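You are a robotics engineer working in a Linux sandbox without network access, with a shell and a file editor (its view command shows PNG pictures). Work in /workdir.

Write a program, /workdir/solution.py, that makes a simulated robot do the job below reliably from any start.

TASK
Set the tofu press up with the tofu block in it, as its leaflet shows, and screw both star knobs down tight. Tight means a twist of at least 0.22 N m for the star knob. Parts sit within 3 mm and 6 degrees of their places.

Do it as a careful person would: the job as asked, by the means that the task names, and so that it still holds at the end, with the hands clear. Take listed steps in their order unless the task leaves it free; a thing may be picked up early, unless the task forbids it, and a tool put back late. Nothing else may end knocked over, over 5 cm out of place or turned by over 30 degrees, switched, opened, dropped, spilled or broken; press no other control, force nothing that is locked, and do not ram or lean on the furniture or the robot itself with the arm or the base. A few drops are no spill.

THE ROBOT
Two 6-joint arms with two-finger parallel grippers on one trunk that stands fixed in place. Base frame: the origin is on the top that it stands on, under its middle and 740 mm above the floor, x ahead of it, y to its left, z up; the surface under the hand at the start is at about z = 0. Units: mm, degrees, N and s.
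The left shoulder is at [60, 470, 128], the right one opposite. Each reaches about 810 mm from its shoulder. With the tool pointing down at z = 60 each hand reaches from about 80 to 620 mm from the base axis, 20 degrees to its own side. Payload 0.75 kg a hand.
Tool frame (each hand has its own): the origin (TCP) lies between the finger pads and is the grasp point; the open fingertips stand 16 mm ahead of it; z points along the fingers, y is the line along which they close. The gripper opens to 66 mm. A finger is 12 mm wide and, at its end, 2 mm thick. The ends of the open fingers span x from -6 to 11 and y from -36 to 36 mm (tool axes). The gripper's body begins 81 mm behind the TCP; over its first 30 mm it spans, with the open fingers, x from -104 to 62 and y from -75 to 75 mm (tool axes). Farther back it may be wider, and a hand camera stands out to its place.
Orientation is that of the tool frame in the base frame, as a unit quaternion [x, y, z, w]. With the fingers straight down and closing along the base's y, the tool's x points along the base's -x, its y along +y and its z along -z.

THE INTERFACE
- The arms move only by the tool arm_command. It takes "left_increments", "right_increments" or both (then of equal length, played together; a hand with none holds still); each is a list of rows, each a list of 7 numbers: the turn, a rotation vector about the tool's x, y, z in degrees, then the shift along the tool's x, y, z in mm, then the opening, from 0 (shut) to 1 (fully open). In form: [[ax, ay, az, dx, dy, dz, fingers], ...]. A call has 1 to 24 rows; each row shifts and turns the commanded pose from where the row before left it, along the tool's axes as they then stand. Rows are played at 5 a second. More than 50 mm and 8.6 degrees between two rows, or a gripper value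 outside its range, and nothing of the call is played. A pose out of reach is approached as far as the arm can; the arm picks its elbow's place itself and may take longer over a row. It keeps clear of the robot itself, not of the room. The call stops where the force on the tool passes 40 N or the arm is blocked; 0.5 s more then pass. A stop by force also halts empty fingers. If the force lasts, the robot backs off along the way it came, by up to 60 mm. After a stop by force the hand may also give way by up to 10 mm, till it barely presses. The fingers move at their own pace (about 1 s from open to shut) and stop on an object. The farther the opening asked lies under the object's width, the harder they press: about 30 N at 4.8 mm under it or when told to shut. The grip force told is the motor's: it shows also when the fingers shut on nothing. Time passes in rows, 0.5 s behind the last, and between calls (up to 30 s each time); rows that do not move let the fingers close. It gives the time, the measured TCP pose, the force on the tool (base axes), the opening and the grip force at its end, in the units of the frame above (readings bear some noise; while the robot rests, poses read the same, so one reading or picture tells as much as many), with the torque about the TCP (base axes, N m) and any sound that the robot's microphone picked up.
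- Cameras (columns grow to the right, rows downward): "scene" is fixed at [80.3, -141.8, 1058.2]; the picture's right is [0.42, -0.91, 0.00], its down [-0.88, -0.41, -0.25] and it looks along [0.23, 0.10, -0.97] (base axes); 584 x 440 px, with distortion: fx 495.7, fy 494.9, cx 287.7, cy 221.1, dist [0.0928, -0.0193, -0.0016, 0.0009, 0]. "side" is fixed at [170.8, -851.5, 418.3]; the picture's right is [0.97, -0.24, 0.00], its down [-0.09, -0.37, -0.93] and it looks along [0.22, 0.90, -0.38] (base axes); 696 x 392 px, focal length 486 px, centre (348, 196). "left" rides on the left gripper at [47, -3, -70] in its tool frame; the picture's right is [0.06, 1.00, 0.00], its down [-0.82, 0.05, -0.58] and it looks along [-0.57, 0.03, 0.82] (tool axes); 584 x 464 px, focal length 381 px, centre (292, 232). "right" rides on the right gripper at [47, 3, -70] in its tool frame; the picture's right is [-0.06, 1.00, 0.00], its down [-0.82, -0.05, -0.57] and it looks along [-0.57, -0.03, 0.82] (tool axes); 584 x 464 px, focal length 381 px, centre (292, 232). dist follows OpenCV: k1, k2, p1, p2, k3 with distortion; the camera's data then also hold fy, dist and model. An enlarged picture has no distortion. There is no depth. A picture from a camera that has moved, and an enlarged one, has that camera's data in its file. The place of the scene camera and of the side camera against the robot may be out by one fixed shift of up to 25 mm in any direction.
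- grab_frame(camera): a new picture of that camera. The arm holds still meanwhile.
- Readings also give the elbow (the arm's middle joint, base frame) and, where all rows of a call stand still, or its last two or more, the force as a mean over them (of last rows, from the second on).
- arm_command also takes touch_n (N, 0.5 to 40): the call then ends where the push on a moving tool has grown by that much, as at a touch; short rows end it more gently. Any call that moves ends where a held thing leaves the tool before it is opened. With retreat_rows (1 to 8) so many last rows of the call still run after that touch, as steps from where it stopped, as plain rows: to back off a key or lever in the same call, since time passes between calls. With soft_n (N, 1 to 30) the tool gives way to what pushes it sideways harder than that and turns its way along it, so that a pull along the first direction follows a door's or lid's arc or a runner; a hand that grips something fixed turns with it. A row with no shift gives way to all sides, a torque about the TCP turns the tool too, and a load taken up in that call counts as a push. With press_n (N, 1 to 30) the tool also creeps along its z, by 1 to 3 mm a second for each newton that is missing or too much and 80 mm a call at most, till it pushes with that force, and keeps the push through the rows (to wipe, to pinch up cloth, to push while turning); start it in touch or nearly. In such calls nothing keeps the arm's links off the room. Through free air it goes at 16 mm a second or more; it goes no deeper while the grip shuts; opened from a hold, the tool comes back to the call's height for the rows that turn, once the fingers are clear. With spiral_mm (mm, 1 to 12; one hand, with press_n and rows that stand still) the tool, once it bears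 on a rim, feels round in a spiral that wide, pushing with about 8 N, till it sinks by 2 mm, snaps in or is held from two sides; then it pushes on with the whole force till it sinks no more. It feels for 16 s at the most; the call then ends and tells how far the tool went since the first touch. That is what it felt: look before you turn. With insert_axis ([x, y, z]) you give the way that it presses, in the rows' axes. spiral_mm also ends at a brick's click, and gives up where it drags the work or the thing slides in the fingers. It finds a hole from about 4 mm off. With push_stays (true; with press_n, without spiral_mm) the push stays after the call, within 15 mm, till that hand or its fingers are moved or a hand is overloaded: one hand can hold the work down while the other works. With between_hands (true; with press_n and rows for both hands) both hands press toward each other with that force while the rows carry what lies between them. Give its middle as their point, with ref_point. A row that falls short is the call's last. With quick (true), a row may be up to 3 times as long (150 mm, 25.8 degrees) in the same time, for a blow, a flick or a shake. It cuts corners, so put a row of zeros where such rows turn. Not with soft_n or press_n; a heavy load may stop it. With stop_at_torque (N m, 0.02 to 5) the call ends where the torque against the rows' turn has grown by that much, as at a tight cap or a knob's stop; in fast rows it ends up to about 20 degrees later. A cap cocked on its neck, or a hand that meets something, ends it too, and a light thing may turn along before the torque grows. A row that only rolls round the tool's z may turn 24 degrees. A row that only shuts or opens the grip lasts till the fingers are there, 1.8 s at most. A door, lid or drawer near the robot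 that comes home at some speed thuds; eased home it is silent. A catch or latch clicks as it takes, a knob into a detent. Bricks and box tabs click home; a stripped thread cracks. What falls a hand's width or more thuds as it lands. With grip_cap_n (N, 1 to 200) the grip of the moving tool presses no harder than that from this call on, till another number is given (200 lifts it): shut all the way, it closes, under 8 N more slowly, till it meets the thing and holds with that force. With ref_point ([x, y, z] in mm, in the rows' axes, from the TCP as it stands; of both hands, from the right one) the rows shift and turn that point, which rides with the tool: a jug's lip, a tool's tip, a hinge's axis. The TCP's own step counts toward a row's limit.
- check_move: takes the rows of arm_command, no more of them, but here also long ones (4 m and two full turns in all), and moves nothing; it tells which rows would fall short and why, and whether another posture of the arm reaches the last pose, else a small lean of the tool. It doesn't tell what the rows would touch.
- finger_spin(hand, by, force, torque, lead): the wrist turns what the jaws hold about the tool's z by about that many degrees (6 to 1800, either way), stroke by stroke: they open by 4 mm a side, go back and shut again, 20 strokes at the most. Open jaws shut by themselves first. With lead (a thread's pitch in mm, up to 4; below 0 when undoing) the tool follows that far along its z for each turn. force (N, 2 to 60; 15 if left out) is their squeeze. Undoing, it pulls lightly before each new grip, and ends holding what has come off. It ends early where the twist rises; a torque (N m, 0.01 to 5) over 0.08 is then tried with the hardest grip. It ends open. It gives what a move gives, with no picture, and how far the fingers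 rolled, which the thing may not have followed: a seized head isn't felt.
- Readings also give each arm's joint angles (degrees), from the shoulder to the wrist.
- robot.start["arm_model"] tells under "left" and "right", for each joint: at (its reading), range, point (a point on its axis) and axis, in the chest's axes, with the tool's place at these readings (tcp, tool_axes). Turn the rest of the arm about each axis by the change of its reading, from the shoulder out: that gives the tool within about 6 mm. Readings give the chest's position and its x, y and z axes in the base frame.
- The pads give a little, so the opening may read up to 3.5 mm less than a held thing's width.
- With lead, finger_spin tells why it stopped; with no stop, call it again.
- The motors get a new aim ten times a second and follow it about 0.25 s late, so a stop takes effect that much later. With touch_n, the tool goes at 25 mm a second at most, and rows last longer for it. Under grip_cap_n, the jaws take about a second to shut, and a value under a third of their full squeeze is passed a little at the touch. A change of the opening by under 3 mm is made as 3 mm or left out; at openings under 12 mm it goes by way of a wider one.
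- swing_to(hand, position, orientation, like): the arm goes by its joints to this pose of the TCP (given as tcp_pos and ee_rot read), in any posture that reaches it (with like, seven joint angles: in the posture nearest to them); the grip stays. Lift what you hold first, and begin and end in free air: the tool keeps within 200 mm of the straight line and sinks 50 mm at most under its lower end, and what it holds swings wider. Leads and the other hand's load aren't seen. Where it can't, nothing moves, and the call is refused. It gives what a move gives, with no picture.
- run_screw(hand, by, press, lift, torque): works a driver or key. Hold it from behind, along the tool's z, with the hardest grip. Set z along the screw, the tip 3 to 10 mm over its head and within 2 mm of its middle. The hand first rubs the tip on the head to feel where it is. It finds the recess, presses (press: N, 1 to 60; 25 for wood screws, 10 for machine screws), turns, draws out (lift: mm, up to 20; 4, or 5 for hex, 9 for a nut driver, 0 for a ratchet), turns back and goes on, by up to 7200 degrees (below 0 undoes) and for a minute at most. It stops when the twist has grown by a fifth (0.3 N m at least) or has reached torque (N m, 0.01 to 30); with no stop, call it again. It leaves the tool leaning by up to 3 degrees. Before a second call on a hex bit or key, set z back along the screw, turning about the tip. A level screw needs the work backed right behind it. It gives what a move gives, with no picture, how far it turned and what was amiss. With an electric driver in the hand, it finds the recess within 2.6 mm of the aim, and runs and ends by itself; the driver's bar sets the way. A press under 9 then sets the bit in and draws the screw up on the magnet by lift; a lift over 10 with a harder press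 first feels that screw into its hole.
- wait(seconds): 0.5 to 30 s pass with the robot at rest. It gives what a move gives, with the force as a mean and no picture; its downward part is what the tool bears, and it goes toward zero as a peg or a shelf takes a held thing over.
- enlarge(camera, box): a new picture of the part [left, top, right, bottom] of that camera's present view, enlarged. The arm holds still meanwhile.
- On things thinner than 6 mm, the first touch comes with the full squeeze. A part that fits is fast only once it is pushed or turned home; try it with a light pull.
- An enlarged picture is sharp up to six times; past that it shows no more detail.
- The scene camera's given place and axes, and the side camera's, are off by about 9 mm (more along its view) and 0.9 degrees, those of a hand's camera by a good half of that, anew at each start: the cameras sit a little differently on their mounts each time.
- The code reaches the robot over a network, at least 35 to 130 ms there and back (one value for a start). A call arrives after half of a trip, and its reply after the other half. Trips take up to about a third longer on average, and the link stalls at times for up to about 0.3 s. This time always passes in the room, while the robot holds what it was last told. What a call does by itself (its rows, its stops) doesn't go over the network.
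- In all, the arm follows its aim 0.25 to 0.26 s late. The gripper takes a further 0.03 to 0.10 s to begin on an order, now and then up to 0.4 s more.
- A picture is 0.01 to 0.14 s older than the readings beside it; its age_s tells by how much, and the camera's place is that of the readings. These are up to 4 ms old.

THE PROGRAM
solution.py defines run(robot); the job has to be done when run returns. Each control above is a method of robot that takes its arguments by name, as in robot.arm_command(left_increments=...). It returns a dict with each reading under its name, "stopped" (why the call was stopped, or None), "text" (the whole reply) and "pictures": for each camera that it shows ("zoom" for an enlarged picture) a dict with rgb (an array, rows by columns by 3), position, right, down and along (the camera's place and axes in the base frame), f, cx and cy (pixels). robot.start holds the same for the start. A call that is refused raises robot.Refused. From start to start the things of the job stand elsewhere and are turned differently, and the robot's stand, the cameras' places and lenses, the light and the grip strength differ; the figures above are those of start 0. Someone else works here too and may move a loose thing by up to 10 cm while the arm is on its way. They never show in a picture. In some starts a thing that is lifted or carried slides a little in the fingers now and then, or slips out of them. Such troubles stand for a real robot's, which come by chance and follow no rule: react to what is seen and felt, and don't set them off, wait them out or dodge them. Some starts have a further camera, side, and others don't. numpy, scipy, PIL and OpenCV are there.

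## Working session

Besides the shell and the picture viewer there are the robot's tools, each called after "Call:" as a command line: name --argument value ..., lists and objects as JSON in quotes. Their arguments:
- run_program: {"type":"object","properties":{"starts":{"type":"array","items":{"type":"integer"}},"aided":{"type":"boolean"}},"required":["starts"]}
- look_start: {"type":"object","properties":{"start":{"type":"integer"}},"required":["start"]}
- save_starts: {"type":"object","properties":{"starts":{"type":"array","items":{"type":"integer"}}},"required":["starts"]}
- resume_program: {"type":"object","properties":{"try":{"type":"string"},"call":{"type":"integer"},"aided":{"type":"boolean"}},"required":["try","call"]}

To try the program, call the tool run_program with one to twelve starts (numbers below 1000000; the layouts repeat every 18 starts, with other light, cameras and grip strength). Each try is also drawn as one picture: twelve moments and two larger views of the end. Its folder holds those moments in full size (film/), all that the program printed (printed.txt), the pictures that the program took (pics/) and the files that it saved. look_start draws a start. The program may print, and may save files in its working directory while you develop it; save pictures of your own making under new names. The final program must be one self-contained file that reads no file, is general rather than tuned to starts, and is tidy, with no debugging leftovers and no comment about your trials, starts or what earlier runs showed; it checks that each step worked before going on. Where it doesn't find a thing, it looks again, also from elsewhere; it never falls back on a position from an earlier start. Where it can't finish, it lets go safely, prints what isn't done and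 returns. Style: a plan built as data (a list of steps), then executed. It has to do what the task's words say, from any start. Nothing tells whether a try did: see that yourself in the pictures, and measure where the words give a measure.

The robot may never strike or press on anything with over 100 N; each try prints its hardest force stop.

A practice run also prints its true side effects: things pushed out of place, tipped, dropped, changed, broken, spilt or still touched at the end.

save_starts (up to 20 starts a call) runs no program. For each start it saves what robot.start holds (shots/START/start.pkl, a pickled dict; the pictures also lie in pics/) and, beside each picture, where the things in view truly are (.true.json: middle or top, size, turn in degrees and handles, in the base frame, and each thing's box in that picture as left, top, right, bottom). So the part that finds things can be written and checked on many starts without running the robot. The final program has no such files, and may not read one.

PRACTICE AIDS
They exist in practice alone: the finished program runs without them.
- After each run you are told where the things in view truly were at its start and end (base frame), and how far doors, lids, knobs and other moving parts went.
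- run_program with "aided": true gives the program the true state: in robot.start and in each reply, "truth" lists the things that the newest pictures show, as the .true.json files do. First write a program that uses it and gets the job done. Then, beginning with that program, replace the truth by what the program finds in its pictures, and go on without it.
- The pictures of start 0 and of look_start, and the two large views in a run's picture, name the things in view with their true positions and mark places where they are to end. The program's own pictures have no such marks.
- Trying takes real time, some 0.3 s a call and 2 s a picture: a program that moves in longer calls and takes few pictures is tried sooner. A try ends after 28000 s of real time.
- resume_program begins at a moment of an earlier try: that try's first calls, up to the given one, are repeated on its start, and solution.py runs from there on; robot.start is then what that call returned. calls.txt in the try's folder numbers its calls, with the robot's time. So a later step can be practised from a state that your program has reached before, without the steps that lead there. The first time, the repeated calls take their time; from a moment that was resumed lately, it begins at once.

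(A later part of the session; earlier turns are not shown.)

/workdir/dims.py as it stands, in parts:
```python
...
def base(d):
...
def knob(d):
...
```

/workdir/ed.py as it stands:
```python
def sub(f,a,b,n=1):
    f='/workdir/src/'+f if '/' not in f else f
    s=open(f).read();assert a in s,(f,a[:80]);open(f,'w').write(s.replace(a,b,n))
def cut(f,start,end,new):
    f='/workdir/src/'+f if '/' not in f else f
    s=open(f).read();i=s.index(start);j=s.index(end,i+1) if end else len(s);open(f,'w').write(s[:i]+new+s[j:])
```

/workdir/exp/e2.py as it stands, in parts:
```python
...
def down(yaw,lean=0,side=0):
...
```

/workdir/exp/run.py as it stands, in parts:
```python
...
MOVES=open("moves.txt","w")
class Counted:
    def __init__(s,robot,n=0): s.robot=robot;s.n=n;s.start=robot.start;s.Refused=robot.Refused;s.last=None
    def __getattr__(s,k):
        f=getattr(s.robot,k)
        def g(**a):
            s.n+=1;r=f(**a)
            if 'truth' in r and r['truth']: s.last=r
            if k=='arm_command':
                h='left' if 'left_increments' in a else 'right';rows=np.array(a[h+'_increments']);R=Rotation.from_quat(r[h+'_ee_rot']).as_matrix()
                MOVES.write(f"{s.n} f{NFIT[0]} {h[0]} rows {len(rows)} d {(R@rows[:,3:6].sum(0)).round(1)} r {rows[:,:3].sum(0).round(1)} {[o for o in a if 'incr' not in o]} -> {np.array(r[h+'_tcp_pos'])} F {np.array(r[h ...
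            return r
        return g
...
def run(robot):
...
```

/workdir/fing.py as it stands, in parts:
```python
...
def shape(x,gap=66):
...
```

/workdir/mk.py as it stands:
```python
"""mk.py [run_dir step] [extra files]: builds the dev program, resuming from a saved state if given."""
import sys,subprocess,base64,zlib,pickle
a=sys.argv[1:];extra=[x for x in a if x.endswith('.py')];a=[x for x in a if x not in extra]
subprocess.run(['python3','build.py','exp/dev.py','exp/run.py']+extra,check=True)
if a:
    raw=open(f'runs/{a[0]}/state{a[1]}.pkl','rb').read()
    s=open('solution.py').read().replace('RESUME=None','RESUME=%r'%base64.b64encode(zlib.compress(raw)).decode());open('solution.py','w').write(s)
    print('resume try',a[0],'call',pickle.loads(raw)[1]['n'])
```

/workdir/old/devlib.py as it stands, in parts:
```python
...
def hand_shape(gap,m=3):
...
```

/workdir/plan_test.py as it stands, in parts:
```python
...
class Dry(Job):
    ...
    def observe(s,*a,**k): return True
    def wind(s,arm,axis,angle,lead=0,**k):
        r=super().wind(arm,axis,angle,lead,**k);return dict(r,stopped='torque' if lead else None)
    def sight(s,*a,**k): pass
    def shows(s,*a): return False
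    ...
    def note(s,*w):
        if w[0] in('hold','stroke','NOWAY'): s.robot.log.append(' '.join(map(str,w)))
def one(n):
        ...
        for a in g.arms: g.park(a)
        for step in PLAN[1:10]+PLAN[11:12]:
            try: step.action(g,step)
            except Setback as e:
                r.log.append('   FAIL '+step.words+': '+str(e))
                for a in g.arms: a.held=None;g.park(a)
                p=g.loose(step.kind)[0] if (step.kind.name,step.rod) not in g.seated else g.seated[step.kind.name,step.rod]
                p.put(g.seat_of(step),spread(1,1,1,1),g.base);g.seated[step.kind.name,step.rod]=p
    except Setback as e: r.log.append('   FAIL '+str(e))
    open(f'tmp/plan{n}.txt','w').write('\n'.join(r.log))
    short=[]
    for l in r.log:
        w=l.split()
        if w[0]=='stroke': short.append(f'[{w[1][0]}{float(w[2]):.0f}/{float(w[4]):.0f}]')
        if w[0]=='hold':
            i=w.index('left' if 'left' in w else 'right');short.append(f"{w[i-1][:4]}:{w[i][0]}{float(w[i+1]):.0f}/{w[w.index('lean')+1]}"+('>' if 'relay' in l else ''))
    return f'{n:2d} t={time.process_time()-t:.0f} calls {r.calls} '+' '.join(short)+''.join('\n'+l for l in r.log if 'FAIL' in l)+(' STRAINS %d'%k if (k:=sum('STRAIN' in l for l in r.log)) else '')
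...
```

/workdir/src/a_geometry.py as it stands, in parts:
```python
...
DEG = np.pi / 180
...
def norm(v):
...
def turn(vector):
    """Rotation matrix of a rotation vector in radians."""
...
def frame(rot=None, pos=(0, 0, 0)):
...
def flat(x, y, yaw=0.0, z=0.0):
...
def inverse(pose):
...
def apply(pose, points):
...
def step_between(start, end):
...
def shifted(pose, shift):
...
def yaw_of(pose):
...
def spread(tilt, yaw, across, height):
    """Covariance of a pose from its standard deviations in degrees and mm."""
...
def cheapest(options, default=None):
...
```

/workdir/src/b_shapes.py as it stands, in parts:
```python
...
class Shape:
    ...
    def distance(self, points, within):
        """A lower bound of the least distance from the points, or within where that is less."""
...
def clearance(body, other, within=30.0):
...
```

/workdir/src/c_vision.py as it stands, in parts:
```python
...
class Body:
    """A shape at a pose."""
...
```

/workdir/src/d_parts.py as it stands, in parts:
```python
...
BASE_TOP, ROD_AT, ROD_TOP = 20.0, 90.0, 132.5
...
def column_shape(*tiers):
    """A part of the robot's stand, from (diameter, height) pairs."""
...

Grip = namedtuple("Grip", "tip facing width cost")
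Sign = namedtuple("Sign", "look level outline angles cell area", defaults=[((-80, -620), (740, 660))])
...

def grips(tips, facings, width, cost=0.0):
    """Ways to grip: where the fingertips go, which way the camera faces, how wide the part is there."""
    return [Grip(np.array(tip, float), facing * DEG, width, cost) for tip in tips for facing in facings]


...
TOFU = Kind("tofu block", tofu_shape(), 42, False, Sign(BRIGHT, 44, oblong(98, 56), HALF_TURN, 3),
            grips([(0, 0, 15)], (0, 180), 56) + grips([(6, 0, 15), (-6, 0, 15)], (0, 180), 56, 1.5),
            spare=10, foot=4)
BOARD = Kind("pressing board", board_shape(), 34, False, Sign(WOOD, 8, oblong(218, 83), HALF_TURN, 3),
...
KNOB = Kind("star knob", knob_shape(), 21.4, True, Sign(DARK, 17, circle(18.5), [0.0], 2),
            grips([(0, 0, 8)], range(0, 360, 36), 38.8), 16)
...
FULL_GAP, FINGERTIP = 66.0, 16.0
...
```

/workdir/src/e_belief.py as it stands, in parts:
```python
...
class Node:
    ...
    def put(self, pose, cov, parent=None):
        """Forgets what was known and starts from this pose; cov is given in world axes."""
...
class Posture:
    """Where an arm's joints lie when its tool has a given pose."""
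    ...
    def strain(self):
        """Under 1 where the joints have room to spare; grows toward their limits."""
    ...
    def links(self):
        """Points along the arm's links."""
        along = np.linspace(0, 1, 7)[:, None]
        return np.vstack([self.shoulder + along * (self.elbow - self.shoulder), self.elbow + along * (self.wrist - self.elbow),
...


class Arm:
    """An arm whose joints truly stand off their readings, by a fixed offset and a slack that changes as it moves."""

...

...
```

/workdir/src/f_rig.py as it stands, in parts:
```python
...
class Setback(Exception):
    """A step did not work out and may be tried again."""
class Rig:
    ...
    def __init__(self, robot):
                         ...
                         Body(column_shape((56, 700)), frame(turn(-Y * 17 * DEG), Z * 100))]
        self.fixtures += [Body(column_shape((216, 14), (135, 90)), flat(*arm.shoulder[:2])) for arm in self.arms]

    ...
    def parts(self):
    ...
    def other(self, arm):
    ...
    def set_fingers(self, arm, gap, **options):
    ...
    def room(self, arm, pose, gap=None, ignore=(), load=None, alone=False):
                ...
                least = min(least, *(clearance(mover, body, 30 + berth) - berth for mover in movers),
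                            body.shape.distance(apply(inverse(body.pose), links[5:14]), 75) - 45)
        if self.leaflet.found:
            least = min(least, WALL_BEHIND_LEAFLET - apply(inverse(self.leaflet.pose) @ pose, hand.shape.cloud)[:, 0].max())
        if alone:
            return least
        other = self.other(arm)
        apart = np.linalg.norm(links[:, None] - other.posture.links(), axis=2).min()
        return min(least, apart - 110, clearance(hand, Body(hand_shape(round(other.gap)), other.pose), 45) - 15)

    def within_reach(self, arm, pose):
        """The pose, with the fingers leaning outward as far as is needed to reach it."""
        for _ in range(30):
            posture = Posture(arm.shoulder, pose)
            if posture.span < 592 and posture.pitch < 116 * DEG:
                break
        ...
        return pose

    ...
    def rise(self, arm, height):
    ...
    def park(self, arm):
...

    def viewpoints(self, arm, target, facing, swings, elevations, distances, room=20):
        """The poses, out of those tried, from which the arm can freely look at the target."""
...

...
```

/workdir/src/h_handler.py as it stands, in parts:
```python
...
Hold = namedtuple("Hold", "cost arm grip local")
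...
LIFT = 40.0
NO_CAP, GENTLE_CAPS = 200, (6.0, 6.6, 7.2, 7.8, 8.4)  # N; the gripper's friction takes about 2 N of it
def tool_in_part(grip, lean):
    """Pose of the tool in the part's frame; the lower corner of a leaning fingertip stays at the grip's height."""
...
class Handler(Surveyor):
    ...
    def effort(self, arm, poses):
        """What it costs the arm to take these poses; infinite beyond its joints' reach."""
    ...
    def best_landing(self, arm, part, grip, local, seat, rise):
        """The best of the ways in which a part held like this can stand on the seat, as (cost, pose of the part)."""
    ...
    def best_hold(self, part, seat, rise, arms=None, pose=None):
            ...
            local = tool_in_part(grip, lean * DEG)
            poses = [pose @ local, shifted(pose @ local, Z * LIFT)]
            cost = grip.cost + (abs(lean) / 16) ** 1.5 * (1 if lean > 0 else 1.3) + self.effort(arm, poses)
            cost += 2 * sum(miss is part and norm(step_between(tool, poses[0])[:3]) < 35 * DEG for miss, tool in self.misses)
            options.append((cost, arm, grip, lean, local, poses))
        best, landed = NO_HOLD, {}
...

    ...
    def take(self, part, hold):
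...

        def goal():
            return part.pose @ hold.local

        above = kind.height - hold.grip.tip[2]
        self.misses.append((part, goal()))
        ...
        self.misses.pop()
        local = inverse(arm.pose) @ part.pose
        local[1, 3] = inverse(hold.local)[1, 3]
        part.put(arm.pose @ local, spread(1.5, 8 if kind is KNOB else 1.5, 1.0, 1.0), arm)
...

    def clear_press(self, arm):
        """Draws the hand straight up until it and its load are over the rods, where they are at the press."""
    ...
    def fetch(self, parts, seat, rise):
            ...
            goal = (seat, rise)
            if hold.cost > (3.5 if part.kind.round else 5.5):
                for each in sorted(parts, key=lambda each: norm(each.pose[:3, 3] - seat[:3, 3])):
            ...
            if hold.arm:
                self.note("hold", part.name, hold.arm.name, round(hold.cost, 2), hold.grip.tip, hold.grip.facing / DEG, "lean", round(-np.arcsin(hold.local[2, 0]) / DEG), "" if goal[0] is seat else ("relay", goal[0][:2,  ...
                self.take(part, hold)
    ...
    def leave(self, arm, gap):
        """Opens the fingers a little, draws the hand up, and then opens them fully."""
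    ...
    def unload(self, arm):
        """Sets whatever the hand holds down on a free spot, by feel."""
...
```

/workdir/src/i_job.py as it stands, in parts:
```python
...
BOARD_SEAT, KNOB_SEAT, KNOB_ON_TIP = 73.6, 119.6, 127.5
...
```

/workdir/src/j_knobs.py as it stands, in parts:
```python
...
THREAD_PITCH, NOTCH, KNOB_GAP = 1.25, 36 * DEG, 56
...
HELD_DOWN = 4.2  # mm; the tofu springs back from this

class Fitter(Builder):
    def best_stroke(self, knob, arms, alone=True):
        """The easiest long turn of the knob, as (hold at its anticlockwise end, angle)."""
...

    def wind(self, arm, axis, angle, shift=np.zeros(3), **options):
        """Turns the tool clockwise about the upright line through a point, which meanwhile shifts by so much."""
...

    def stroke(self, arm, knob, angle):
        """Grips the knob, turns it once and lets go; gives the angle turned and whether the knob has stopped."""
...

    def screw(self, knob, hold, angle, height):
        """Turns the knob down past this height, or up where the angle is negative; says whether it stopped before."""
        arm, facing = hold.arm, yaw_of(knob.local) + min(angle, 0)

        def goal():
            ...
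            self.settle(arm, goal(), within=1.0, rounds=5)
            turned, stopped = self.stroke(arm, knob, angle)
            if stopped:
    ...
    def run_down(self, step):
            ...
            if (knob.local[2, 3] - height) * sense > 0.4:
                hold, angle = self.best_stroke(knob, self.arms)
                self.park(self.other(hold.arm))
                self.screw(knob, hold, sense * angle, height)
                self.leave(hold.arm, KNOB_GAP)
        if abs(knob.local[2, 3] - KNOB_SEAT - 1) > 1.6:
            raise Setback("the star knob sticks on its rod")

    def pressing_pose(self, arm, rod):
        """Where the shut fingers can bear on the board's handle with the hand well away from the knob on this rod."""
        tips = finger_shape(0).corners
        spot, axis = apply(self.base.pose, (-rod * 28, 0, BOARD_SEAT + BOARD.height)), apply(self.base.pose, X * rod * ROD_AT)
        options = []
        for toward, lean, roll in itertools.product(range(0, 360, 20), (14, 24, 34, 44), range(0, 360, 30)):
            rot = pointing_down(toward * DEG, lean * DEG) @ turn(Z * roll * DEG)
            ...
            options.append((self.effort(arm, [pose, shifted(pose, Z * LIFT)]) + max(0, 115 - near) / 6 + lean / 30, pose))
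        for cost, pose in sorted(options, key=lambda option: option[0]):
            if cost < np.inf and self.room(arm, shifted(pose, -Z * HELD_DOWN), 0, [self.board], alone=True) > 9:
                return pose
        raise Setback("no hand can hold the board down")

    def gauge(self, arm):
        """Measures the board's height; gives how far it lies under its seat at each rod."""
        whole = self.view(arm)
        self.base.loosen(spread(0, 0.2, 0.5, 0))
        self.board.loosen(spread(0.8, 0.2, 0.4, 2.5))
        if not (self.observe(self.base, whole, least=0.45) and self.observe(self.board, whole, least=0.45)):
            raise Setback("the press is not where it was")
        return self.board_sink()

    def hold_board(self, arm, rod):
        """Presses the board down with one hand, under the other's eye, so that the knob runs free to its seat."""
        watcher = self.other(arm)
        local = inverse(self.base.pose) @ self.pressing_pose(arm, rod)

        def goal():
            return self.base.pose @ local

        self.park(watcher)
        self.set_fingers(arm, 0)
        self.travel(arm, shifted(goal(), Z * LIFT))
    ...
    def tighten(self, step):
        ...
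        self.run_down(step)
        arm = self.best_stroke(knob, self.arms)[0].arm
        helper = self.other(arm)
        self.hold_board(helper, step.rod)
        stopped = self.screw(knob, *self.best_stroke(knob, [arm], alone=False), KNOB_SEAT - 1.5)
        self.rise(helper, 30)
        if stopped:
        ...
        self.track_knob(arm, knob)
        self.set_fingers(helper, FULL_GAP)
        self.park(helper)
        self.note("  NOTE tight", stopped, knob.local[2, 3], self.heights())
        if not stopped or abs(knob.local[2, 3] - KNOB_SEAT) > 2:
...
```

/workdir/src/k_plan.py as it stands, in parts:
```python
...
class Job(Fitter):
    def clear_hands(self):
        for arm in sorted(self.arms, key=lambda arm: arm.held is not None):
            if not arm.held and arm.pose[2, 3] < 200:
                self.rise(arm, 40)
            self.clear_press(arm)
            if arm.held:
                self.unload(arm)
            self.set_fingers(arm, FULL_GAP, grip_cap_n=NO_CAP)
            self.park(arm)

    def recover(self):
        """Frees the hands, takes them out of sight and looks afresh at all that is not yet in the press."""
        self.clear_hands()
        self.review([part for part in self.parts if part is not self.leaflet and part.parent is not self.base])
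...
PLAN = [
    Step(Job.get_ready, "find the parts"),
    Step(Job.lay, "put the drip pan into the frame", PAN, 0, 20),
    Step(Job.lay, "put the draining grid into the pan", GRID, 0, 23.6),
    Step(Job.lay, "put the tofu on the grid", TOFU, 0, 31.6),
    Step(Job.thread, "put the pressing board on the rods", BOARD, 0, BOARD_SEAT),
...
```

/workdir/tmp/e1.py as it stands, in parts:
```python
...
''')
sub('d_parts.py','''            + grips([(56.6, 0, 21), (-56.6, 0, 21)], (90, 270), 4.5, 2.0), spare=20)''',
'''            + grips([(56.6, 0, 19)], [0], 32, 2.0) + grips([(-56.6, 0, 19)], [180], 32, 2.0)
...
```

```bash
cd /workdir && cp -r src old/src_055 && python3 - <<'E'
from ed import sub,cut
f='src/f_rig.py'
sub(f,'column_shape((216, 14), (135, 90))','column_shape((216, 14), (170, 120), (140, 145))')
cut(f,'''        if alone:
            return least
''','''    def within_reach(''','''        other = self.other(arm)
        return least if alone else min(least, self.apart(arm, hand, Body(hand_shape(round(other.gap)), other.pose)))

    def apart(self, arm, hand, other_hand):
        """How far the two arms keep from each other, with the hands like this."""
        links = Posture(arm.shoulder, hand.pose).links()[:, None] - Posture(self.other(arm).shoulder, other_hand.pose).links()
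        return min(np.linalg.norm(links, axis=2).min() - 110, clearance(hand, other_hand, 45) - 15)

''')
sub(f,'''    def viewpoints(self''','''    def park_both(self):
        """Parks first whichever arm has a clear way."""
        with contextlib.suppress(Setback):
            self.park(self.arms[0])
        for arm in self.arms[::-1]:
            self.park(arm)

    def viewpoints(self''')
f='src/h_handler.py'
sub(f,'''            cost += 2 * sum(miss is part and norm(step_between(tool, poses[0])[:3]) < 35 * DEG for miss, tool in self.misses)
''','''            cost += sum(max(0.0, 3 - norm(step_between(tool, poses[0])[:3]) / (10 * DEG)) for miss, tool in self.misses if miss is part)
''')
f='src/j_knobs.py'
cut(f,'class Fitter(Builder):','    def wind(','''Stroke = namedtuple("Stroke", "cost hold angle hands")


class Fitter(Builder):
    def strokes(self, arm, knob):
        """The turns that the arm can give the knob, the best first; each has its hold at the anticlockwise end."""
        options = []
        for lean in range(0, 31, 6):
            holds = [Hold(0, arm, grip, tool_in_part(grip, lean * DEG)) for grip in KNOB.grips[::-1]]
            hands = [Body(hand_shape(KNOB_GAP), knob.pose @ hold.local) for hold in holds]
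            postures = [Posture(arm.shoulder, hand.pose) for hand in hands]
            free = [posture.strain() < 0.97 and self.room(arm, posture.tool, 54, [knob], alone=True) > 8 for posture in postures]
            for first, count in itertools.product(range(10), range(1, 7)):
                way = np.arange(first, first + count + 1) % 10
                if all(free[k] for k in way) and np.all(np.diff([postures[k].roll for k in way]) > 0):
                    cost = lean / 12 + 6 / count + max(postures[k].strain() for k in way) ** 4
                    options.append(Stroke(cost, holds[first], count * NOTCH, [hands[k] for k in way]))
        return sorted(options, key=lambda stroke: stroke.cost)

''')
sub(f,'''    def screw(self, knob, hold, angle, height):
        """Turns the knob down past this height, or up where the angle is negative; says whether it stopped before."""
        arm, facing = hold.arm, yaw_of(knob.local) + min(angle, 0)
''','''    def screw(self, knob, stroke, sense, height):
        """Turns the knob down past this height, or up where the sense is -1; says whether it stopped before."""
        hold, angle = stroke.hold, sense * stroke.angle
        arm, facing = hold.arm, yaw_of(knob.local) + min(angle, 0)
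''')
sub(f,'    def stroke(self, arm, knob, angle):','    def turn_once(self, arm, knob, angle):')
sub(f,'self.stroke(arm, knob, angle)','self.turn_once(arm, knob, angle)')
sub(f,'''                hold, angle = self.best_stroke(knob, self.arms)
                self.park(self.other(hold.arm))
                self.screw(knob, hold, sense * angle, height)
                self.leave(hold.arm, KNOB_GAP)
''','''                stroke = cheapest(stroke for arm in self.arms for stroke in self.strokes(arm, knob))
                if stroke is None:
                    raise Setback("no hand can turn the star knob")
                self.park(self.other(stroke.hold.arm))
                self.screw(knob, stroke, sense, height)
                self.leave(stroke.hold.arm, KNOB_GAP)
''')
sub(f,'''    def pressing_pose(self, arm, rod):
        """Where the shut fingers can bear on the board's handle with the hand well away from the knob on this rod."""
''','''    def pressing_poses(self, arm, rod):
        """Where the shut fingers can bear on the board's handle, well away from this rod, as (cost, pose), the best first."""
''')
cut(f,'''        for cost, pose in sorted(options, key=lambda option: option[0]):
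            if cost < np.inf and self.room(arm, shifted(pose, -Z * HELD_DOWN)''','    def gauge(','''        for cost, pose in sorted(options, key=lambda option: option[0]):
            if cost < np.inf and self.room(arm, shifted(pose, -Z * HELD_DOWN), 0, [self.board], alone=True) > 9:
                yield cost, pose

    def teamwork(self, knob, rod):
        """The best stroke of one hand on the knob together with a pose in which the other holds the board down."""
        best = (np.inf, None, None)
        for arm in self.arms:
            strokes = self.strokes(arm, knob)
            for cost, pose in itertools.islice(self.pressing_poses(self.other(arm), rod), 150):
                if not strokes or cost + strokes[0].cost >= best[0]:
                    break
                helper = Body(hand_shape(0), pose)
                apart = functools.cache(lambda hand: self.apart(arm, hand, helper))
                for stroke in itertools.takewhile(lambda stroke: cost + stroke.cost < best[0], strokes):
                    room = min(map(apart, stroke.hands))
                    if room > 8:
                        best = cheapest([best, (cost + stroke.cost + 2 * max(0, 1 - room / 30), stroke, pose)])
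        if best[1] is None:
            raise Setback("the hands cannot both get at the press")
        self.note("team", best[1].hold.arm.name, round(best[0], 1))
        return best[1:]

''')
sub(f,'''    def hold_board(self, arm, rod):''','''    def hold_board(self, arm, pose, rod):''')
sub(f,'''        watcher = self.other(arm)
        local = inverse(self.base.pose) @ self.pressing_pose(arm, rod)
''','''        watcher, local = self.other(arm), inverse(self.base.pose) @ pose
''')
sub(f,'''        arm = self.best_stroke(knob, self.arms)[0].arm
        helper = self.other(arm)
        self.hold_board(helper, step.rod)
        stopped = self.screw(knob, *self.best_stroke(knob, [arm], alone=False), KNOB_SEAT - 1.5)
''','''        stroke, pose = self.teamwork(knob, step.rod)
        arm, helper = stroke.hold.arm, self.other(stroke.hold.arm)
        self.hold_board(helper, pose, step.rod)
        stopped = self.screw(knob, stroke, 1, KNOB_SEAT - 1.5)
''')
sub(f,'''        self.set_fingers(helper, FULL_GAP)
        self.park(helper)
''','''        self.park_both()
        self.set_fingers(helper, FULL_GAP)
''')
f='src/k_plan.py'
cut(f,'    def clear_hands(self):','    def recover(','''    def clear_hands(self):
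        for arm in self.arms:
            if not arm.held and arm.pose[2, 3] < 200:
                self.rise(arm, 40)
            self.clear_press(arm)
        for arm in self.arms:
            if arm.held:
                self.park(self.other(arm))
                self.unload(arm)
            self.set_fingers(arm, FULL_GAP, grip_cap_n=NO_CAP)
        self.park_both()

''')
# offline planner: include the tightening
f='plan_test.py'
sub(f,'''    def wind(s,arm,axis,angle,lead=0,**k):
        r=super().wind(arm,axis,angle,lead,**k);return dict(r,stopped='torque' if lead else None)
''','''    def gauge(s,arm): return {1:5,-1:5}
    def pull_tight(s,*a): return True
    def grip_knob(s,arm): pass
    def wind(s,*a,**k):
        r=super().wind(*a,**k);return dict(r,stopped='torque' if 'press_n' in k else None)
''')
sub(f,"if w[0] in('hold','stroke','NOWAY')","if w[0] in('hold','stroke','NOWAY','team')")
sub(f,'''    except Setback as e: r.log.append('   FAIL '+str(e))
''','''        rng=np.random.default_rng(n);P0=g.base.pose
        for k in range(3):
            g.base.local=P0@flat(*rng.normal(0,6,2)*(k>0),rng.normal(0,4)*DEG*(k>0));g.stand=g.base.pose
            for step in PLAN[13:15]:
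                g.seated[KNOB.name,step.rod].put(g.base.pose@flat(step.rod*ROD_AT,0,rng.uniform(0,6),120.6),spread(1,1,1,1),g.base)
            for step in PLAN[13:16]:
                try: step.action(g,step)
                except Setback as e: r.log.append('   FAIL '+step.words+': '+str(e));g.clear_hands()
    except Setback as e: r.log.append('   FAIL '+str(e))
''')
sub(f,"        if w[0]=='hold':","        if w[0]=='team': short.append(w[2])\n        if w[0]=='hold':")
sub('exp/run.py','''{r['stopped'] or ''} {r.get('sound') or ''}''','''{r['stopped'] or ''} {r.get('sound') or ''} | {rel(s.last)}''')
sub('exp/run.py','class Counted:','''def rel(r):
    if not r: return ''
    t=r['truth'];t=t['things'] if isinstance(t,dict) else t
    return ' '.join(x['name'].split()[-1][:3]+'%d,%d,%d'%tuple(x['centre'])+('/%d'%x['yaw'] if x['name']=='press base' else '') for x in t if x['name'] in('press base','drip pan','draining grid','tofu block','pressing board'))
class Counted:''')
E
cat devlib.py | head -12; python3 mk.py && OMP_NUM_THREADS=1 python3 plan_test.py 2>&1 | tail -40 | cut -c1-260
```

```text
import pickle,glob,sys,json,time
import numpy as np,cv2
np.set_printoptions(precision=2,suppress=True,linewidth=170)
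for f in sorted(glob.glob('/workdir/src/*.py')): exec(compile(open(f).read(),f,'exec'))
def draw(view,bodies,others=(),scale=1,within=1.5):
    im=(view.rgb*view.tint).clip(0,255).astype(np.uint8)[:,:,::-1].copy()
    im=cv2.resize(im,None,fx=scale,fy=scale,interpolation=cv2.INTER_CUBIC)
    for b in bodies:
        o=Outline(view,b,[x for x in list(others)+list(bodies) if x is not b])
        if not len(o): continue
        for p,a in zip(o.pixels,o.agreement(within)):
            cv2.circle(im,tuple(int(round(((v+.5)*scale-.5)*16)) for v in p),14,(255,60,0) if a else (0,0,255),-1,cv2.LINE_AA,4)
 0 t=27 calls 334 pan:l2/0 grid:l5/-12 bloc:l2/6 boar:r4/24 coll:r1/6 coll:r0/0> coll:l1/0 slee:r1/6 slee:r3/30> slee:l1/0 knob:r0/6 knob:r0/0> knob:l0/0
 1 t=21 calls 298 pan:r3/6 grid:l0/0> grid:r4/-12 bloc:l4/12 boar:r2/12 coll:l1/12 coll:r1/0 slee:l1/6 slee:r1/0 knob:r3/24 knob:r1/0
 2 t=30 calls 316 pan:l2/0 grid:l7/0 bloc:l3/12 boar:r4/18 coll:r1/6 coll:l1/0 slee:r2/6 slee:r0/0> slee:l1/0 knob:r1/6 knob:r1/0> knob:l0/0
 3 t=40 calls 316 pan:l2/0 grid:l3/-12 bloc:l1/0 boar:r1/6 coll:l2/12 coll:l3/18> coll:r1/0 slee:r1/6> slee:l1/0 slee:r1/0 knob:r3/24 knob:r0/0
 4 t=33 calls 317 pan:l2/0 grid:l5/-12 bloc:l2/6 boar:r4/24 coll:l1/0 coll:r1/6 slee:r0/0> slee:l1/0 slee:r4/-24> slee:r2/6 knob:l1/12 knob:r1/6
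 5 t=10 calls 276 pan:l2/6 grid:r4/-12 bloc:l4/12 boar:r2/18 coll:l1/6 coll:r1/0 slee:l3/24 slee:r1/6 knob:r3/24 knob:r0/6
 6 t=10 calls 274 pan:l2/0 grid:l4/-12 bloc:l2/6 boar:r1/0 coll:r1/6 coll:r1/0 slee:r1/6 slee:r1/0 knob:r0/0 knob:r1/-6
 7 t=31 calls 323 pan:l2/0 grid:l4/0 bloc:l1/0 boar:r1/6 coll:r1/0 coll:r2/18> coll:l1/0 slee:r1/0 slee:l1/0 knob:r0/0 knob:r2/-12> knob:l0/0
 8 t=19 calls 294 pan:l2/0 grid:l3/-12 bloc:l1/0 boar:r3/24 coll:r1/6 coll:l1/0 slee:r1/6 slee:r0/0> slee:l1/0 knob:r0/6 knob:l2/18
 9 t=14 calls 294 pan:l2/0 grid:l3/-12 bloc:l1/0 boar:r5/24 coll:l1/0 coll:r2/12 slee:l1/0 slee:r2/12 knob:r0/0> knob:l0/0 knob:r1/6
10 t=9 calls 276 pan:l2/0 grid:l4/0 bloc:l0/0 boar:r0/0 coll:r3/18 coll:r1/0 slee:l3/6 slee:r1/0 knob:l2/18 knob:r2/-18
11 t=9 calls 279 pan:l2/0 grid:l3/-12 bloc:l0/0 boar:r3/18 coll:l2/-6 coll:r1/0 slee:l1/0 slee:r1/0 knob:l0/6 knob:r0/0
12 t=12 calls 270 pan:l2/0 grid:l5/0 bloc:l4/-12 boar:r2/6 coll:r1/0 coll:r3/18 slee:r1/0 slee:r4/24 knob:r0/0 knob:r2/18
13 t=7 calls 274 pan:l3/0 grid:l3/0 bloc:l1/0 boar:r2/12 coll:r3/18 coll:r1/6 slee:r3/18 slee:r2/6 knob:r2/18 knob:r0/6
14 t=19 calls 319 pan:l2/0 grid:l3/-12 bloc:l0/0 boar:r2/18 coll:r1/0 coll:r4/-24> coll:l1/0 slee:r3/18 slee:l3/18 knob:r0/0 knob:r0/0> knob:l0/0
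15 t=16 calls 315 pan:l2/0 grid:l4/0 bloc:l1/0 boar:r4/24 coll:r1/6 coll:r0/0> coll:l1/0 slee:r2/6 slee:l1/0 knob:r1/6 knob:r0/0> knob:l0/0
16 t=16 calls 329 pan:l3/0 grid:l4/0 bloc:l4/-30> bloc:l1/0 boar:r2/18> boar:l0/0 coll:l3/18 coll:r2/12 slee:l2/6 slee:r3/12 knob:l2/18 knob:r2/12
17 t=20 calls 323 pan:l2/0 grid:l3/0 bloc:l1/0 boar:r2/12 coll:l1/6 coll:r1/0> coll:l1/6 slee:r1/0 slee:l1/0 knob:r0/0 knob:r0/0> knob:l1/6Traceback (most recent call last):
  File "<stdin>", line 134, in <module>
  File "/workdir/ed.py", line 3, in sub
    s=open(f).read();assert a in s,(f,a[:80]);open(f,'w').write(s.replace(a,b,n))
      ~~~~^^^
FileNotFoundError: [Errno 2] No such file or directory: '/workdir/src/plan_test.py'
```

```bash
cd /workdir && python3 - <<'E'
from ed import sub,cut
f='./plan_test.py'
sub(f,'''    def wind(s,arm,axis,angle,lead=0,**k):
        r=super().wind(arm,axis,angle,lead,**k);return dict(r,stopped='torque' if lead else None)
''','''    def gauge(s,arm): return {1:5,-1:5}
    def pull_tight(s,*a): return True
    def grip_knob(s,arm): pass
    def wind(s,*a,**k):
        r=super().wind(*a,**k);return dict(r,stopped='torque' if 'press_n' in k else None)
''')
sub(f,"if w[0] in('hold','stroke','NOWAY')","if w[0] in('hold','stroke','NOWAY','team')")
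sub(f,'''    except Setback as e: r.log.append('   FAIL '+str(e))
''','''        rng=np.random.default_rng(n);P0=g.base.pose
        for k in range(3):
            g.base.local=P0@flat(*rng.normal(0,6,2)*(k>0),rng.normal(0,4)*DEG*(k>0));g.stand=g.base.pose
            for step in PLAN[13:15]:
                g.seated[KNOB.name,step.rod].put(g.base.pose@flat(step.rod*ROD_AT,0,rng.uniform(0,6),120.6),spread(1,1,1,1),g.base)
            for step in PLAN[13:16]:
                try: step.action(g,step)
                except Setback as e: r.log.append('   FAIL '+step.words+': '+str(e));g.clear_hands()
    except Setback as e: r.log.append('   FAIL '+str(e))
''')
sub(f,"        if w[0]=='hold':","        if w[0]=='team': short.append(w[2])\n        if w[0]=='hold':")
sub('exp/run.py','''{r['stopped'] or ''} {r.get('sound') or ''}''','''{r['stopped'] or ''} {r.get('sound') or ''} | {rel(s.last)}''')
sub('exp/run.py','class Counted:','''def rel(r):
    if not r: return ''
    t=r['truth'];t=t['things'] if isinstance(t,dict) else t
    return ' '.join(x['name'].split()[-1][:3]+'%d,%d,%d'%tuple(x['centre'])+('/%d'%x['yaw'] if x['name']=='press base' else '') for x in t if x['name'] in('press base','drip pan','draining grid','tofu block','pressing board'))
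class Counted:''')
E
cat > tmp/q16.py <<'E'
import sys;sys.path.insert(0,'.')
from plan_test import *
class Q(Dry):
    def fetch(s,parts,seat,rise):
        if parts[0].kind is not TOFU: return super().fetch(parts,seat,rise)
        part=parts[0];arm=s.arms[0]
        for grip in part.kind.grips[:2]:
            for lean in range(-30,37,6):
                local=tool_in_part(grip,lean*DEG);P=part.pose@local
                print(round(grip.facing/DEG),lean,'room',round(s.room(arm,P,66,[part],alone=True),1),'eff',round(s.effort(arm,[P]),1),'land',round(s.best_landing(arm,part,grip,local,seat,rise)[0],1))
        sys.exit()
import plan_test;plan_test.Dry=Q;plan_test.one(16)
E
python3 tmp/q16.py | paste - - | cut -c1-200
```

```text
0 -30 room -13.7 eff 0.9 land inf	0 -24 room -13.8 eff 1.0 land inf
0 -18 room -13.7 eff 1.0 land 7.2	0 -12 room -13.3 eff 1.0 land 1.1
0 -6 room -12.2 eff 1.0 land 0.3	0 0 room -10.0 eff 0.9 land 0.3
0 6 room -6.2 eff 1.2 land 0.4	0 12 room -4.1 eff 1.5 land 2.0
0 18 room -1.1 eff 1.8 land inf	0 24 room 2.8 eff 2.0 land inf
0 30 room 7.0 eff 2.3 land inf	0 36 room 11.4 eff 2.5 land inf
180 -30 room 8.7 eff 0.1 land inf	180 -24 room 3.3 eff 0.1 land inf
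180 -18 room -0.4 eff 0.2 land 7.2	180 -12 room -4.1 eff 0.3 land 1.1
180 -6 room -6.2 eff 0.4 land 0.3	180 0 room -10.0 eff 0.6 land 0.3
180 6 room -11.9 eff 0.9 land 0.4	180 12 room -13.3 eff 1.1 land 2.0
180 18 room -13.7 eff 1.3 land inf	180 24 room -13.9 eff 1.5 land inf
180 30 room -13.7 eff 1.6 land inf	180 36 room -13.7 eff 1.9 land inf
```

```bash
cd /workdir && python3 - <<'E'
from ed import sub,cut
f='d_parts.py'
sub(f,'Grip = namedtuple("Grip", "tip facing width cost")','Grip = namedtuple("Grip", "tip facing width cost cant")')
sub(f,'''def grips(tips, facings, width, cost=0.0):
    """Ways to grip: where the fingertips go, which way the camera faces, how wide the part is there."""
    return [Grip(np.array(tip, float), facing * DEG, width, cost) for tip in tips for facing in facings]
''','''def grips(tips, facings, width, cost=0.0, cants=(0,)):
    """Ways to grip: where the fingertips go, which way the camera faces, how wide the part is there.

    A cant tips the hand toward one finger; the part follows as the fingers shut.
    """
    return [Grip(np.array(tip, float), facing * DEG, width, cost, frame(turn(X * cant * DEG)))
            for tip, facing, cant in itertools.product(tips, facings, cants)]
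''')
sub(f,'''grips([(6, 0, 15), (-6, 0, 15)], (0, 180), 56, 1.5),
            spare=10, foot=4)''','''grips([(6, 0, 15), (-6, 0, 15)], (0, 180), 56, 1.5)
            + grips([(0, 0, 15)], (0, 180), 56, 1.5, (7, -7)), spare=10, foot=4)''')
f='h_handler.py'
sub(f,'''            poses = [pose @ local, shifted(pose @ local, Z * LIFT)]
''','''            poses = [shifted(pose @ local @ grip.cant, Z * height) for height in (0, LIFT)]
''')
sub(f,'''            return part.pose @ hold.local

        above''','''            return part.pose @ hold.local @ hold.grip.cant

        above''')
sub(f,'''        local = inverse(arm.pose) @ part.pose
        local[1, 3]''','''        local = hold.grip.cant @ inverse(arm.pose) @ part.pose
        local[1, 3]''')
sub(f,'''"lean", round(-np.arcsin(hold.local[2, 0]) / DEG), ''','''"lean", round(-np.arcsin(hold.local[2, 0]) / DEG), "cant" * bool(hold.grip.cant[1, 2]), ''')
sub('./plan_test.py',"+('>' if 'relay' in l else '')","+('>' if 'relay' in l else '')+('c' if 'cant' in l else '')")
sub('./tmp/q16.py','part.kind.grips[:2]','part.kind.grips[6:]')
sub('./tmp/q16.py','range(-30,37,6)','range(-12,13,6)')
sub('./tmp/q16.py','P=part.pose@local','P=part.pose@local@grip.cant')
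E
python3 tmp/q16.py | paste - - - - - | cut -c1-200;  OMP_NUM_THREADS=1 python3 plan_test.py 2>&1 | sed 's/pan:.*bloc/bloc/; s/boar:[^[]*knob:[^ ]*//' | cut -c1-200
```

```text
0 -12 room -3.3 eff 0.5 land 1.1	0 -6 room -3.1 eff 0.6 land 0.3	0 0 room -1.5 eff 0.8 land 0.3	0 6 room -0.7 eff 1.0 land 0.4	0 12 room 2.7 eff 1.3 land 2.0
0 -12 room -21.5 eff 3.7 land 1.1	0 -6 room -20.1 eff 2.1 land 0.3	0 0 room -17.3 eff 1.8 land 0.3	0 6 room -14.8 eff 1.6 land 0.4	0 12 room -11.0 eff 1.7 land 2.0
180 -12 room -10.0 eff 0.6 land 1.1	180 -6 room -14.5 eff 1.0 land 0.3	180 0 room -17.1 eff 1.4 land 0.3	180 6 room -19.8 eff 1.9 land 0.4	180 12 room -21.4 eff 3.1 land 2.0
180 -12 room 2.8 eff 0.2 land 1.1	180 -6 room -0.1 eff 0.3 land 0.3	180 0 room -1.5 eff 0.4 land 0.3	180 6 room -3.1 eff 0.5 land 0.4	180 12 room -3.3 eff 0.7 land 2.0
 0 t=31 calls 490 bloc:l2/6  7.7 [r144/-0] 7.7 [l144/-0] 6.9 [r144/-0] 8.6 [l144/18] 9.8 [r108/18] 9.0 [l108/18]
 1 t=25 calls 456 bloc:l4/12  8.6 [l108/-0] 6.9 [r144/-0] 9.0 [l72/-0] 6.2 [r144/-0] 7.8 [l180/12] 7.6 [r144/-0]
 2 t=31 calls 472 bloc:l3/12  8.0 [r72/-0] 9.7 [l144/18] 5.8 [r108/-0] 7.5 [l108/-0] 5.7 [r144/-0] 9.5 [l144/18]
 3 t=39 calls 479 bloc:l1/0  6.2 [l180/12] 7.0 [r108/-0] 6.1 [l180/12] 7.2 [r216/12] 6.4 [l180/12] 7.2 [r144/-0]
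 4 t=30 calls 475 bloc:l2/6  7.9 [l216/12] 6.1 [r144/-0] 8.0 [l108/-0] 5.8 [r108/-0] 7.9 [l216/12] 6.0 [r108/-0]
 5 t=15 calls 433 bloc:l4/12  9.9 [l144/18] 6.0 [r144/-0] 9.2 [l108/6] 6.0 [r144/6] 9.1 [l108/24] 6.0 [r180/6]
 6 t=18 calls 426 bloc:l2/6  8.9 [r72/-0] 8.0 [l108/18] 10.3 [r72/-0] 9.3 [r108/24] 9.0 [r108/-0] 7.8 [l108/24]
 7 t=37 calls 486 bloc:l1/0  6.2 [r180/12] 5.9 [l144/12] 5.4 [r216/6] 5.9 [l216/12] 6.1 [r180/12] 5.9 [l144/12]
 8 t=23 calls 448 bloc:l1/0  5.9 [r144/12] 6.5 [l108/-0] 6.0 [r144/12] 6.8 [l144/-0] 6.2 [r216/12] 7.0 [l144/-0]
 9 t=22 calls 448 bloc:l1/0  6.6 [l144/6] 6.0 [r108/18] 6.4 [l108/-0] 5.9 [r144/12] 11.4 [l72/24] 8.5 [r72/-0]
10 t=19 calls 435 bloc:l0/0  5.9 [l144/6] 5.9 [r216/12] 7.0 [l180/12] 6.4 [r144/12] 5.6 [l144/-0] 5.8 [r216/12]
11 t=24 calls 439 bloc:l0/0  6.6 [l108/-0] 6.3 [r180/12] 6.8 [l108/-0] 6.2 [r216/12] 7.3 [l144/-0] 6.4 [r144/-0]
12 t=21 calls 401 bloc:l4/-12  6.8 [l108/-0] 6.0 [l108/-0] 17.0 [r36/30] 8.0 [l108/-0] 15.7 [r36/18]
   FAIL screw the second knob tight: the hands cannot both get at the press
13 t=17 calls 423 bloc:l1/0  14.5 [l72/30] 6.1 [l108/-0] 10.6 [l72/-0] 6.0 [l108/-0] 14.7 [l36/12] 6.1 [l108/-0]
14 t=30 calls 478 bloc:l0/0  5.6 [r144/12] 6.6 [l144/-0] 6.0 [r180/12] 6.8 [l144/6] 5.8 [r144/12] 6.8 [l216/12]
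15 t=29 calls 467 bloc:l1/0  9.5 [r108/18] 10.8 [l72/24] 6.1 [r144/12] 6.7 [l144/-0] 8.2 [r108/12] 6.5 [l144/-0]
16 t=27 calls 485 bloc:l1/0  8.0 [l144/-0] 6.5 [l144/6] 8.4 [l144/-0] 6.2 [l108/-0] 8.3 [l144/-0] 6.1 [l108/-0]
17 t=38 calls 476 bloc:l1/0  6.0 [r180/12] 6.1 [l144/-0] 5.8 [r144/12] 5.8 [l144/6] 9.7 [r144/18] 8.1 [l144/18]
```

```bash
cd /workdir && python3 - <<'E'
from ed import sub,cut
sub('f_rig.py','(216, 14), (170, 120), (140, 145)','(216, 14), (166, 115), (140, 140)')
sub('h_handler.py','if hold.cost > (3.5 if part.kind.round else 5.5):','if hold.cost > (3.5 if part.kind.round else 10 if part.kind is TOFU else 5.5):')
E
cat > tmp/q12.py <<'E'
import sys;sys.path.insert(0,'.')
from plan_test import *
class Q(Dry):
    def teamwork(s,knob,rod):
        print('knob',knob.pose[:2,3].round(),'base',s.base.pose[:2,3].round(),round(yaw_of(s.base.pose)/DEG))
        for arm in s.arms:
            st=s.strokes(arm,knob);pp=list(s.pressing_poses(s.other(arm),rod))
            best=max([(min(s.apart(arm,h,Body(hand_shape(0),p)) for h in x.hands),round(x.angle/DEG),round(c,1),i) for x in st[:60:4] for i,(c,p) in list(enumerate(pp))[::3]],default=None)
            print('  ',arm.name,len(st),[(round(x.cost,1),round(x.angle/DEG)) for x in st[:1]],len(pp),pp and round(pp[0][0],1),best)
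        return super().teamwork(knob,rod)
import plan_test;plan_test.Dry=Q;plan_test.one(12)
E
python3 tmp/q12.py | cut -c1-200 | tail -12
```

```text
knob [291. -14.] base [380. -23.] 174
   left 110 [(1.4, 216)] 296 2.4 (16.264104832524623, 108, np.float64(2.4), 0)
   right 150 [(1.3, 216)] 161 5.1 (10.439453348537299, 108, np.float64(6.5), 3)
knob [470. -33.] base [380. -23.] 174
   left 1 [(9.0, 36)] 292 6.2 (-8.359970264390775, 36, np.float64(7.0), 6)
   right 12 [(5.2, 108)] 214 6.0 (6.223877000294976, 72, np.float64(6.7), 3)
knob [284. -16.] base [373. -30.] 171
   left 105 [(1.3, 216)] 310 4.0 (17.39185987213601, 108, np.float64(6.2), 6)
   right 144 [(1.3, 180)] 157 5.2 (5.506143607166749, 144, np.float64(6.8), 3)
knob [462. -44.] base [373. -30.] 171
   left 0 [] 318 5.2 None
   right 19 [(4.2, 108)] 211 5.3 (7.708674012967762, 36, np.float64(10.1), 39)
```

```bash
cd /workdir && python3 - <<'E'
from ed import sub,cut
cut('f_rig.py','''        links = Posture(arm.shoulder, hand.pose).links()[:, None]''','    def within_reach(','''        own, others = Posture(arm.shoulder, hand.pose).links(), Posture(self.other(arm).shoulder, other_hand.pose).links()
        return min(np.linalg.norm(own[:, None] - others, axis=2).min() - 105, clearance(hand, other_hand, 45) - 15,
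                   *(body.shape.distance(apply(inverse(body.pose), links), 85) - 55
                     for body, links in ((hand, others), (other_hand, own))))

''')
cut('e_belief.py','''        """Points along the arm's links."""''','class Arm:','''        """Points along the upper arm and the forearm."""
        along = np.linspace(0, 1, 7)[:, None]
        return np.vstack([self.shoulder + along * (self.elbow - self.shoulder), self.elbow + along * (self.wrist - self.elbow)])


''')
sub('f_rig.py','links[5:14]','links[5:]')
sub('j_knobs.py','(14, 24, 34, 44)','(14, 24, 34, 44, 52)')
E
grep -n "links()" src/*.py | cut -c1-120; python3 tmp/q12.py | cut -c1-200 | tail -6
```

```text
src/f_rig.py:156:        links = Posture(arm.shoulder, pose).links()
src/f_rig.py:171:        own, others = Posture(arm.shoulder, hand.pose).links(), Posture(self.other(arm).shoulder, other
knob [284. -16.] base [373. -30.] 171
   left 105 [(1.3, 216)] 338 3.2 (22.94414441403707, 108, np.float64(8.7), 36)
   right 144 [(1.3, 180)] 190 3.5 (11.870570212011437, 144, np.float64(4.8), 3)
knob [462. -44.] base [373. -30.] 171
   left 0 [] 348 5.2 None
   right 19 [(4.2, 108)] 254 3.9 (15.517995431345078, 36, np.float64(7.1), 15)
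```

```bash
cd /workdir && OMP_NUM_THREADS=1 python3 plan_test.py 2>&1 | sed 's/pan:[^ ]* \(grid:[^ ]* \)*//; s/boar:[^[]*knob:[^ ]*//; s/\/-0//g' | cut -c1-150; python3 mk.py
```

```text
 0 t=29 calls 491 bloc:l2/6  6.3 [r144] 7.7 [l144] 6.1 [r144] 8.6 [l144/18] 8.8 [r144] 5.7 [l144]
 1 t=23 calls 455 bloc:l4/12  8.6 [l108] 5.6 [r144] 9.0 [l72] 5.7 [r216/6] 7.8 [l180/12] 5.8 [r144]
 2 t=30 calls 475 bloc:l3/12  6.4 [r144] 9.7 [l144/18] 5.4 [r216] 7.5 [l108] 5.6 [r216] 9.5 [l144/18]
 3 t=38 calls 480 bloc:l1/0  5.1 [l180] 6.4 [r216/6] 5.3 [l144/12] 6.6 [r216/6] 5.1 [l180/6] 6.3 [r180/12]
 4 t=29 calls 473 bloc:l2/6  7.9 [l216/12] 5.5 [r144] 8.0 [l108] 5.6 [r108] 7.9 [l216/12] 5.2 [r216]
 5 t=15 calls 435 bloc:l4/12  9.9 [l144/18] 6.0 [r144] 9.2 [l108/6] 5.4 [r216/6] 9.1 [l108/24] 5.4 [r216/6]
 6 t=16 calls 429 bloc:l2/6  8.9 [r72] 6.0 [l144] 10.3 [r72] 7.0 [l144] 9.0 [r108] 6.2 [l108]
 7 t=39 calls 486 bloc:l1/0  5.7 [r180/12] 5.3 [l216/6] 5.1 [r216] 5.7 [l180/6] 5.7 [r180/12] 5.3 [l180/6]
 8 t=26 calls 450 bloc:l1/0  5.0 [r216] 5.8 [l216/6] 5.3 [r144/12] 5.8 [l216/6] 5.2 [r216/6] 6.2 [l216/6]
 9 t=23 calls 450 bloc:l1/0  5.5 [l216/6] 6.0 [r108/18] 5.6 [l216/6] 5.9 [r144/12] 7.2 [l144] 6.0 [r108/18]
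10 t=20 calls 439 bloc:l0/0  5.4 [l216/6] 5.2 [r180/12] 5.6 [l144/12] 5.1 [r180/6] 5.4 [l216/6] 5.2 [r180/12]
11 t=23 calls 445 bloc:l0/0  5.7 [l180/6] 5.0 [r216/6] 6.0 [l180/6] 5.3 [r144/12] 6.0 [l216/6] 5.1 [r216/6]
12 t=22 calls 422 bloc:l4/-12  5.5 [r216/6] 17.1 [r36/24] 5.2 [l216] 13.9 [r72/30] 6.7 [l144] 13.0 [r36/18]
13 t=19 calls 425 bloc:l1/0  14.2 [r72/12] 5.6 [l180/6] 10.6 [l72] 5.2 [l216] 14.7 [l36/12] 5.4 [l180/6]
14 t=31 calls 480 bloc:l0/0  5.1 [r180/6] 5.9 [l216/6] 5.0 [r180] 5.8 [l180/6] 5.4 [r216/6] 6.4 [l216/6]
15 t=31 calls 471 bloc:l1/0  7.8 [r108/12] 6.6 [l144] 4.9 [r216] 5.8 [l144] 7.5 [r144] 6.8 [l144]
16 t=19 calls 464 bloc:l5/-12c  6.8 [l180] 5.7 [l144] 6.9 [l180] 5.6 [l144] 6.9 [l180] 5.3 [l180/6]
17 t=37 calls 480 bloc:l1/0  5.0 [r216] 5.7 [l144/12] 4.9 [r216/6] 5.8 [l144/6] 5.2 [r216/6] 6.1 [l144/6]
```

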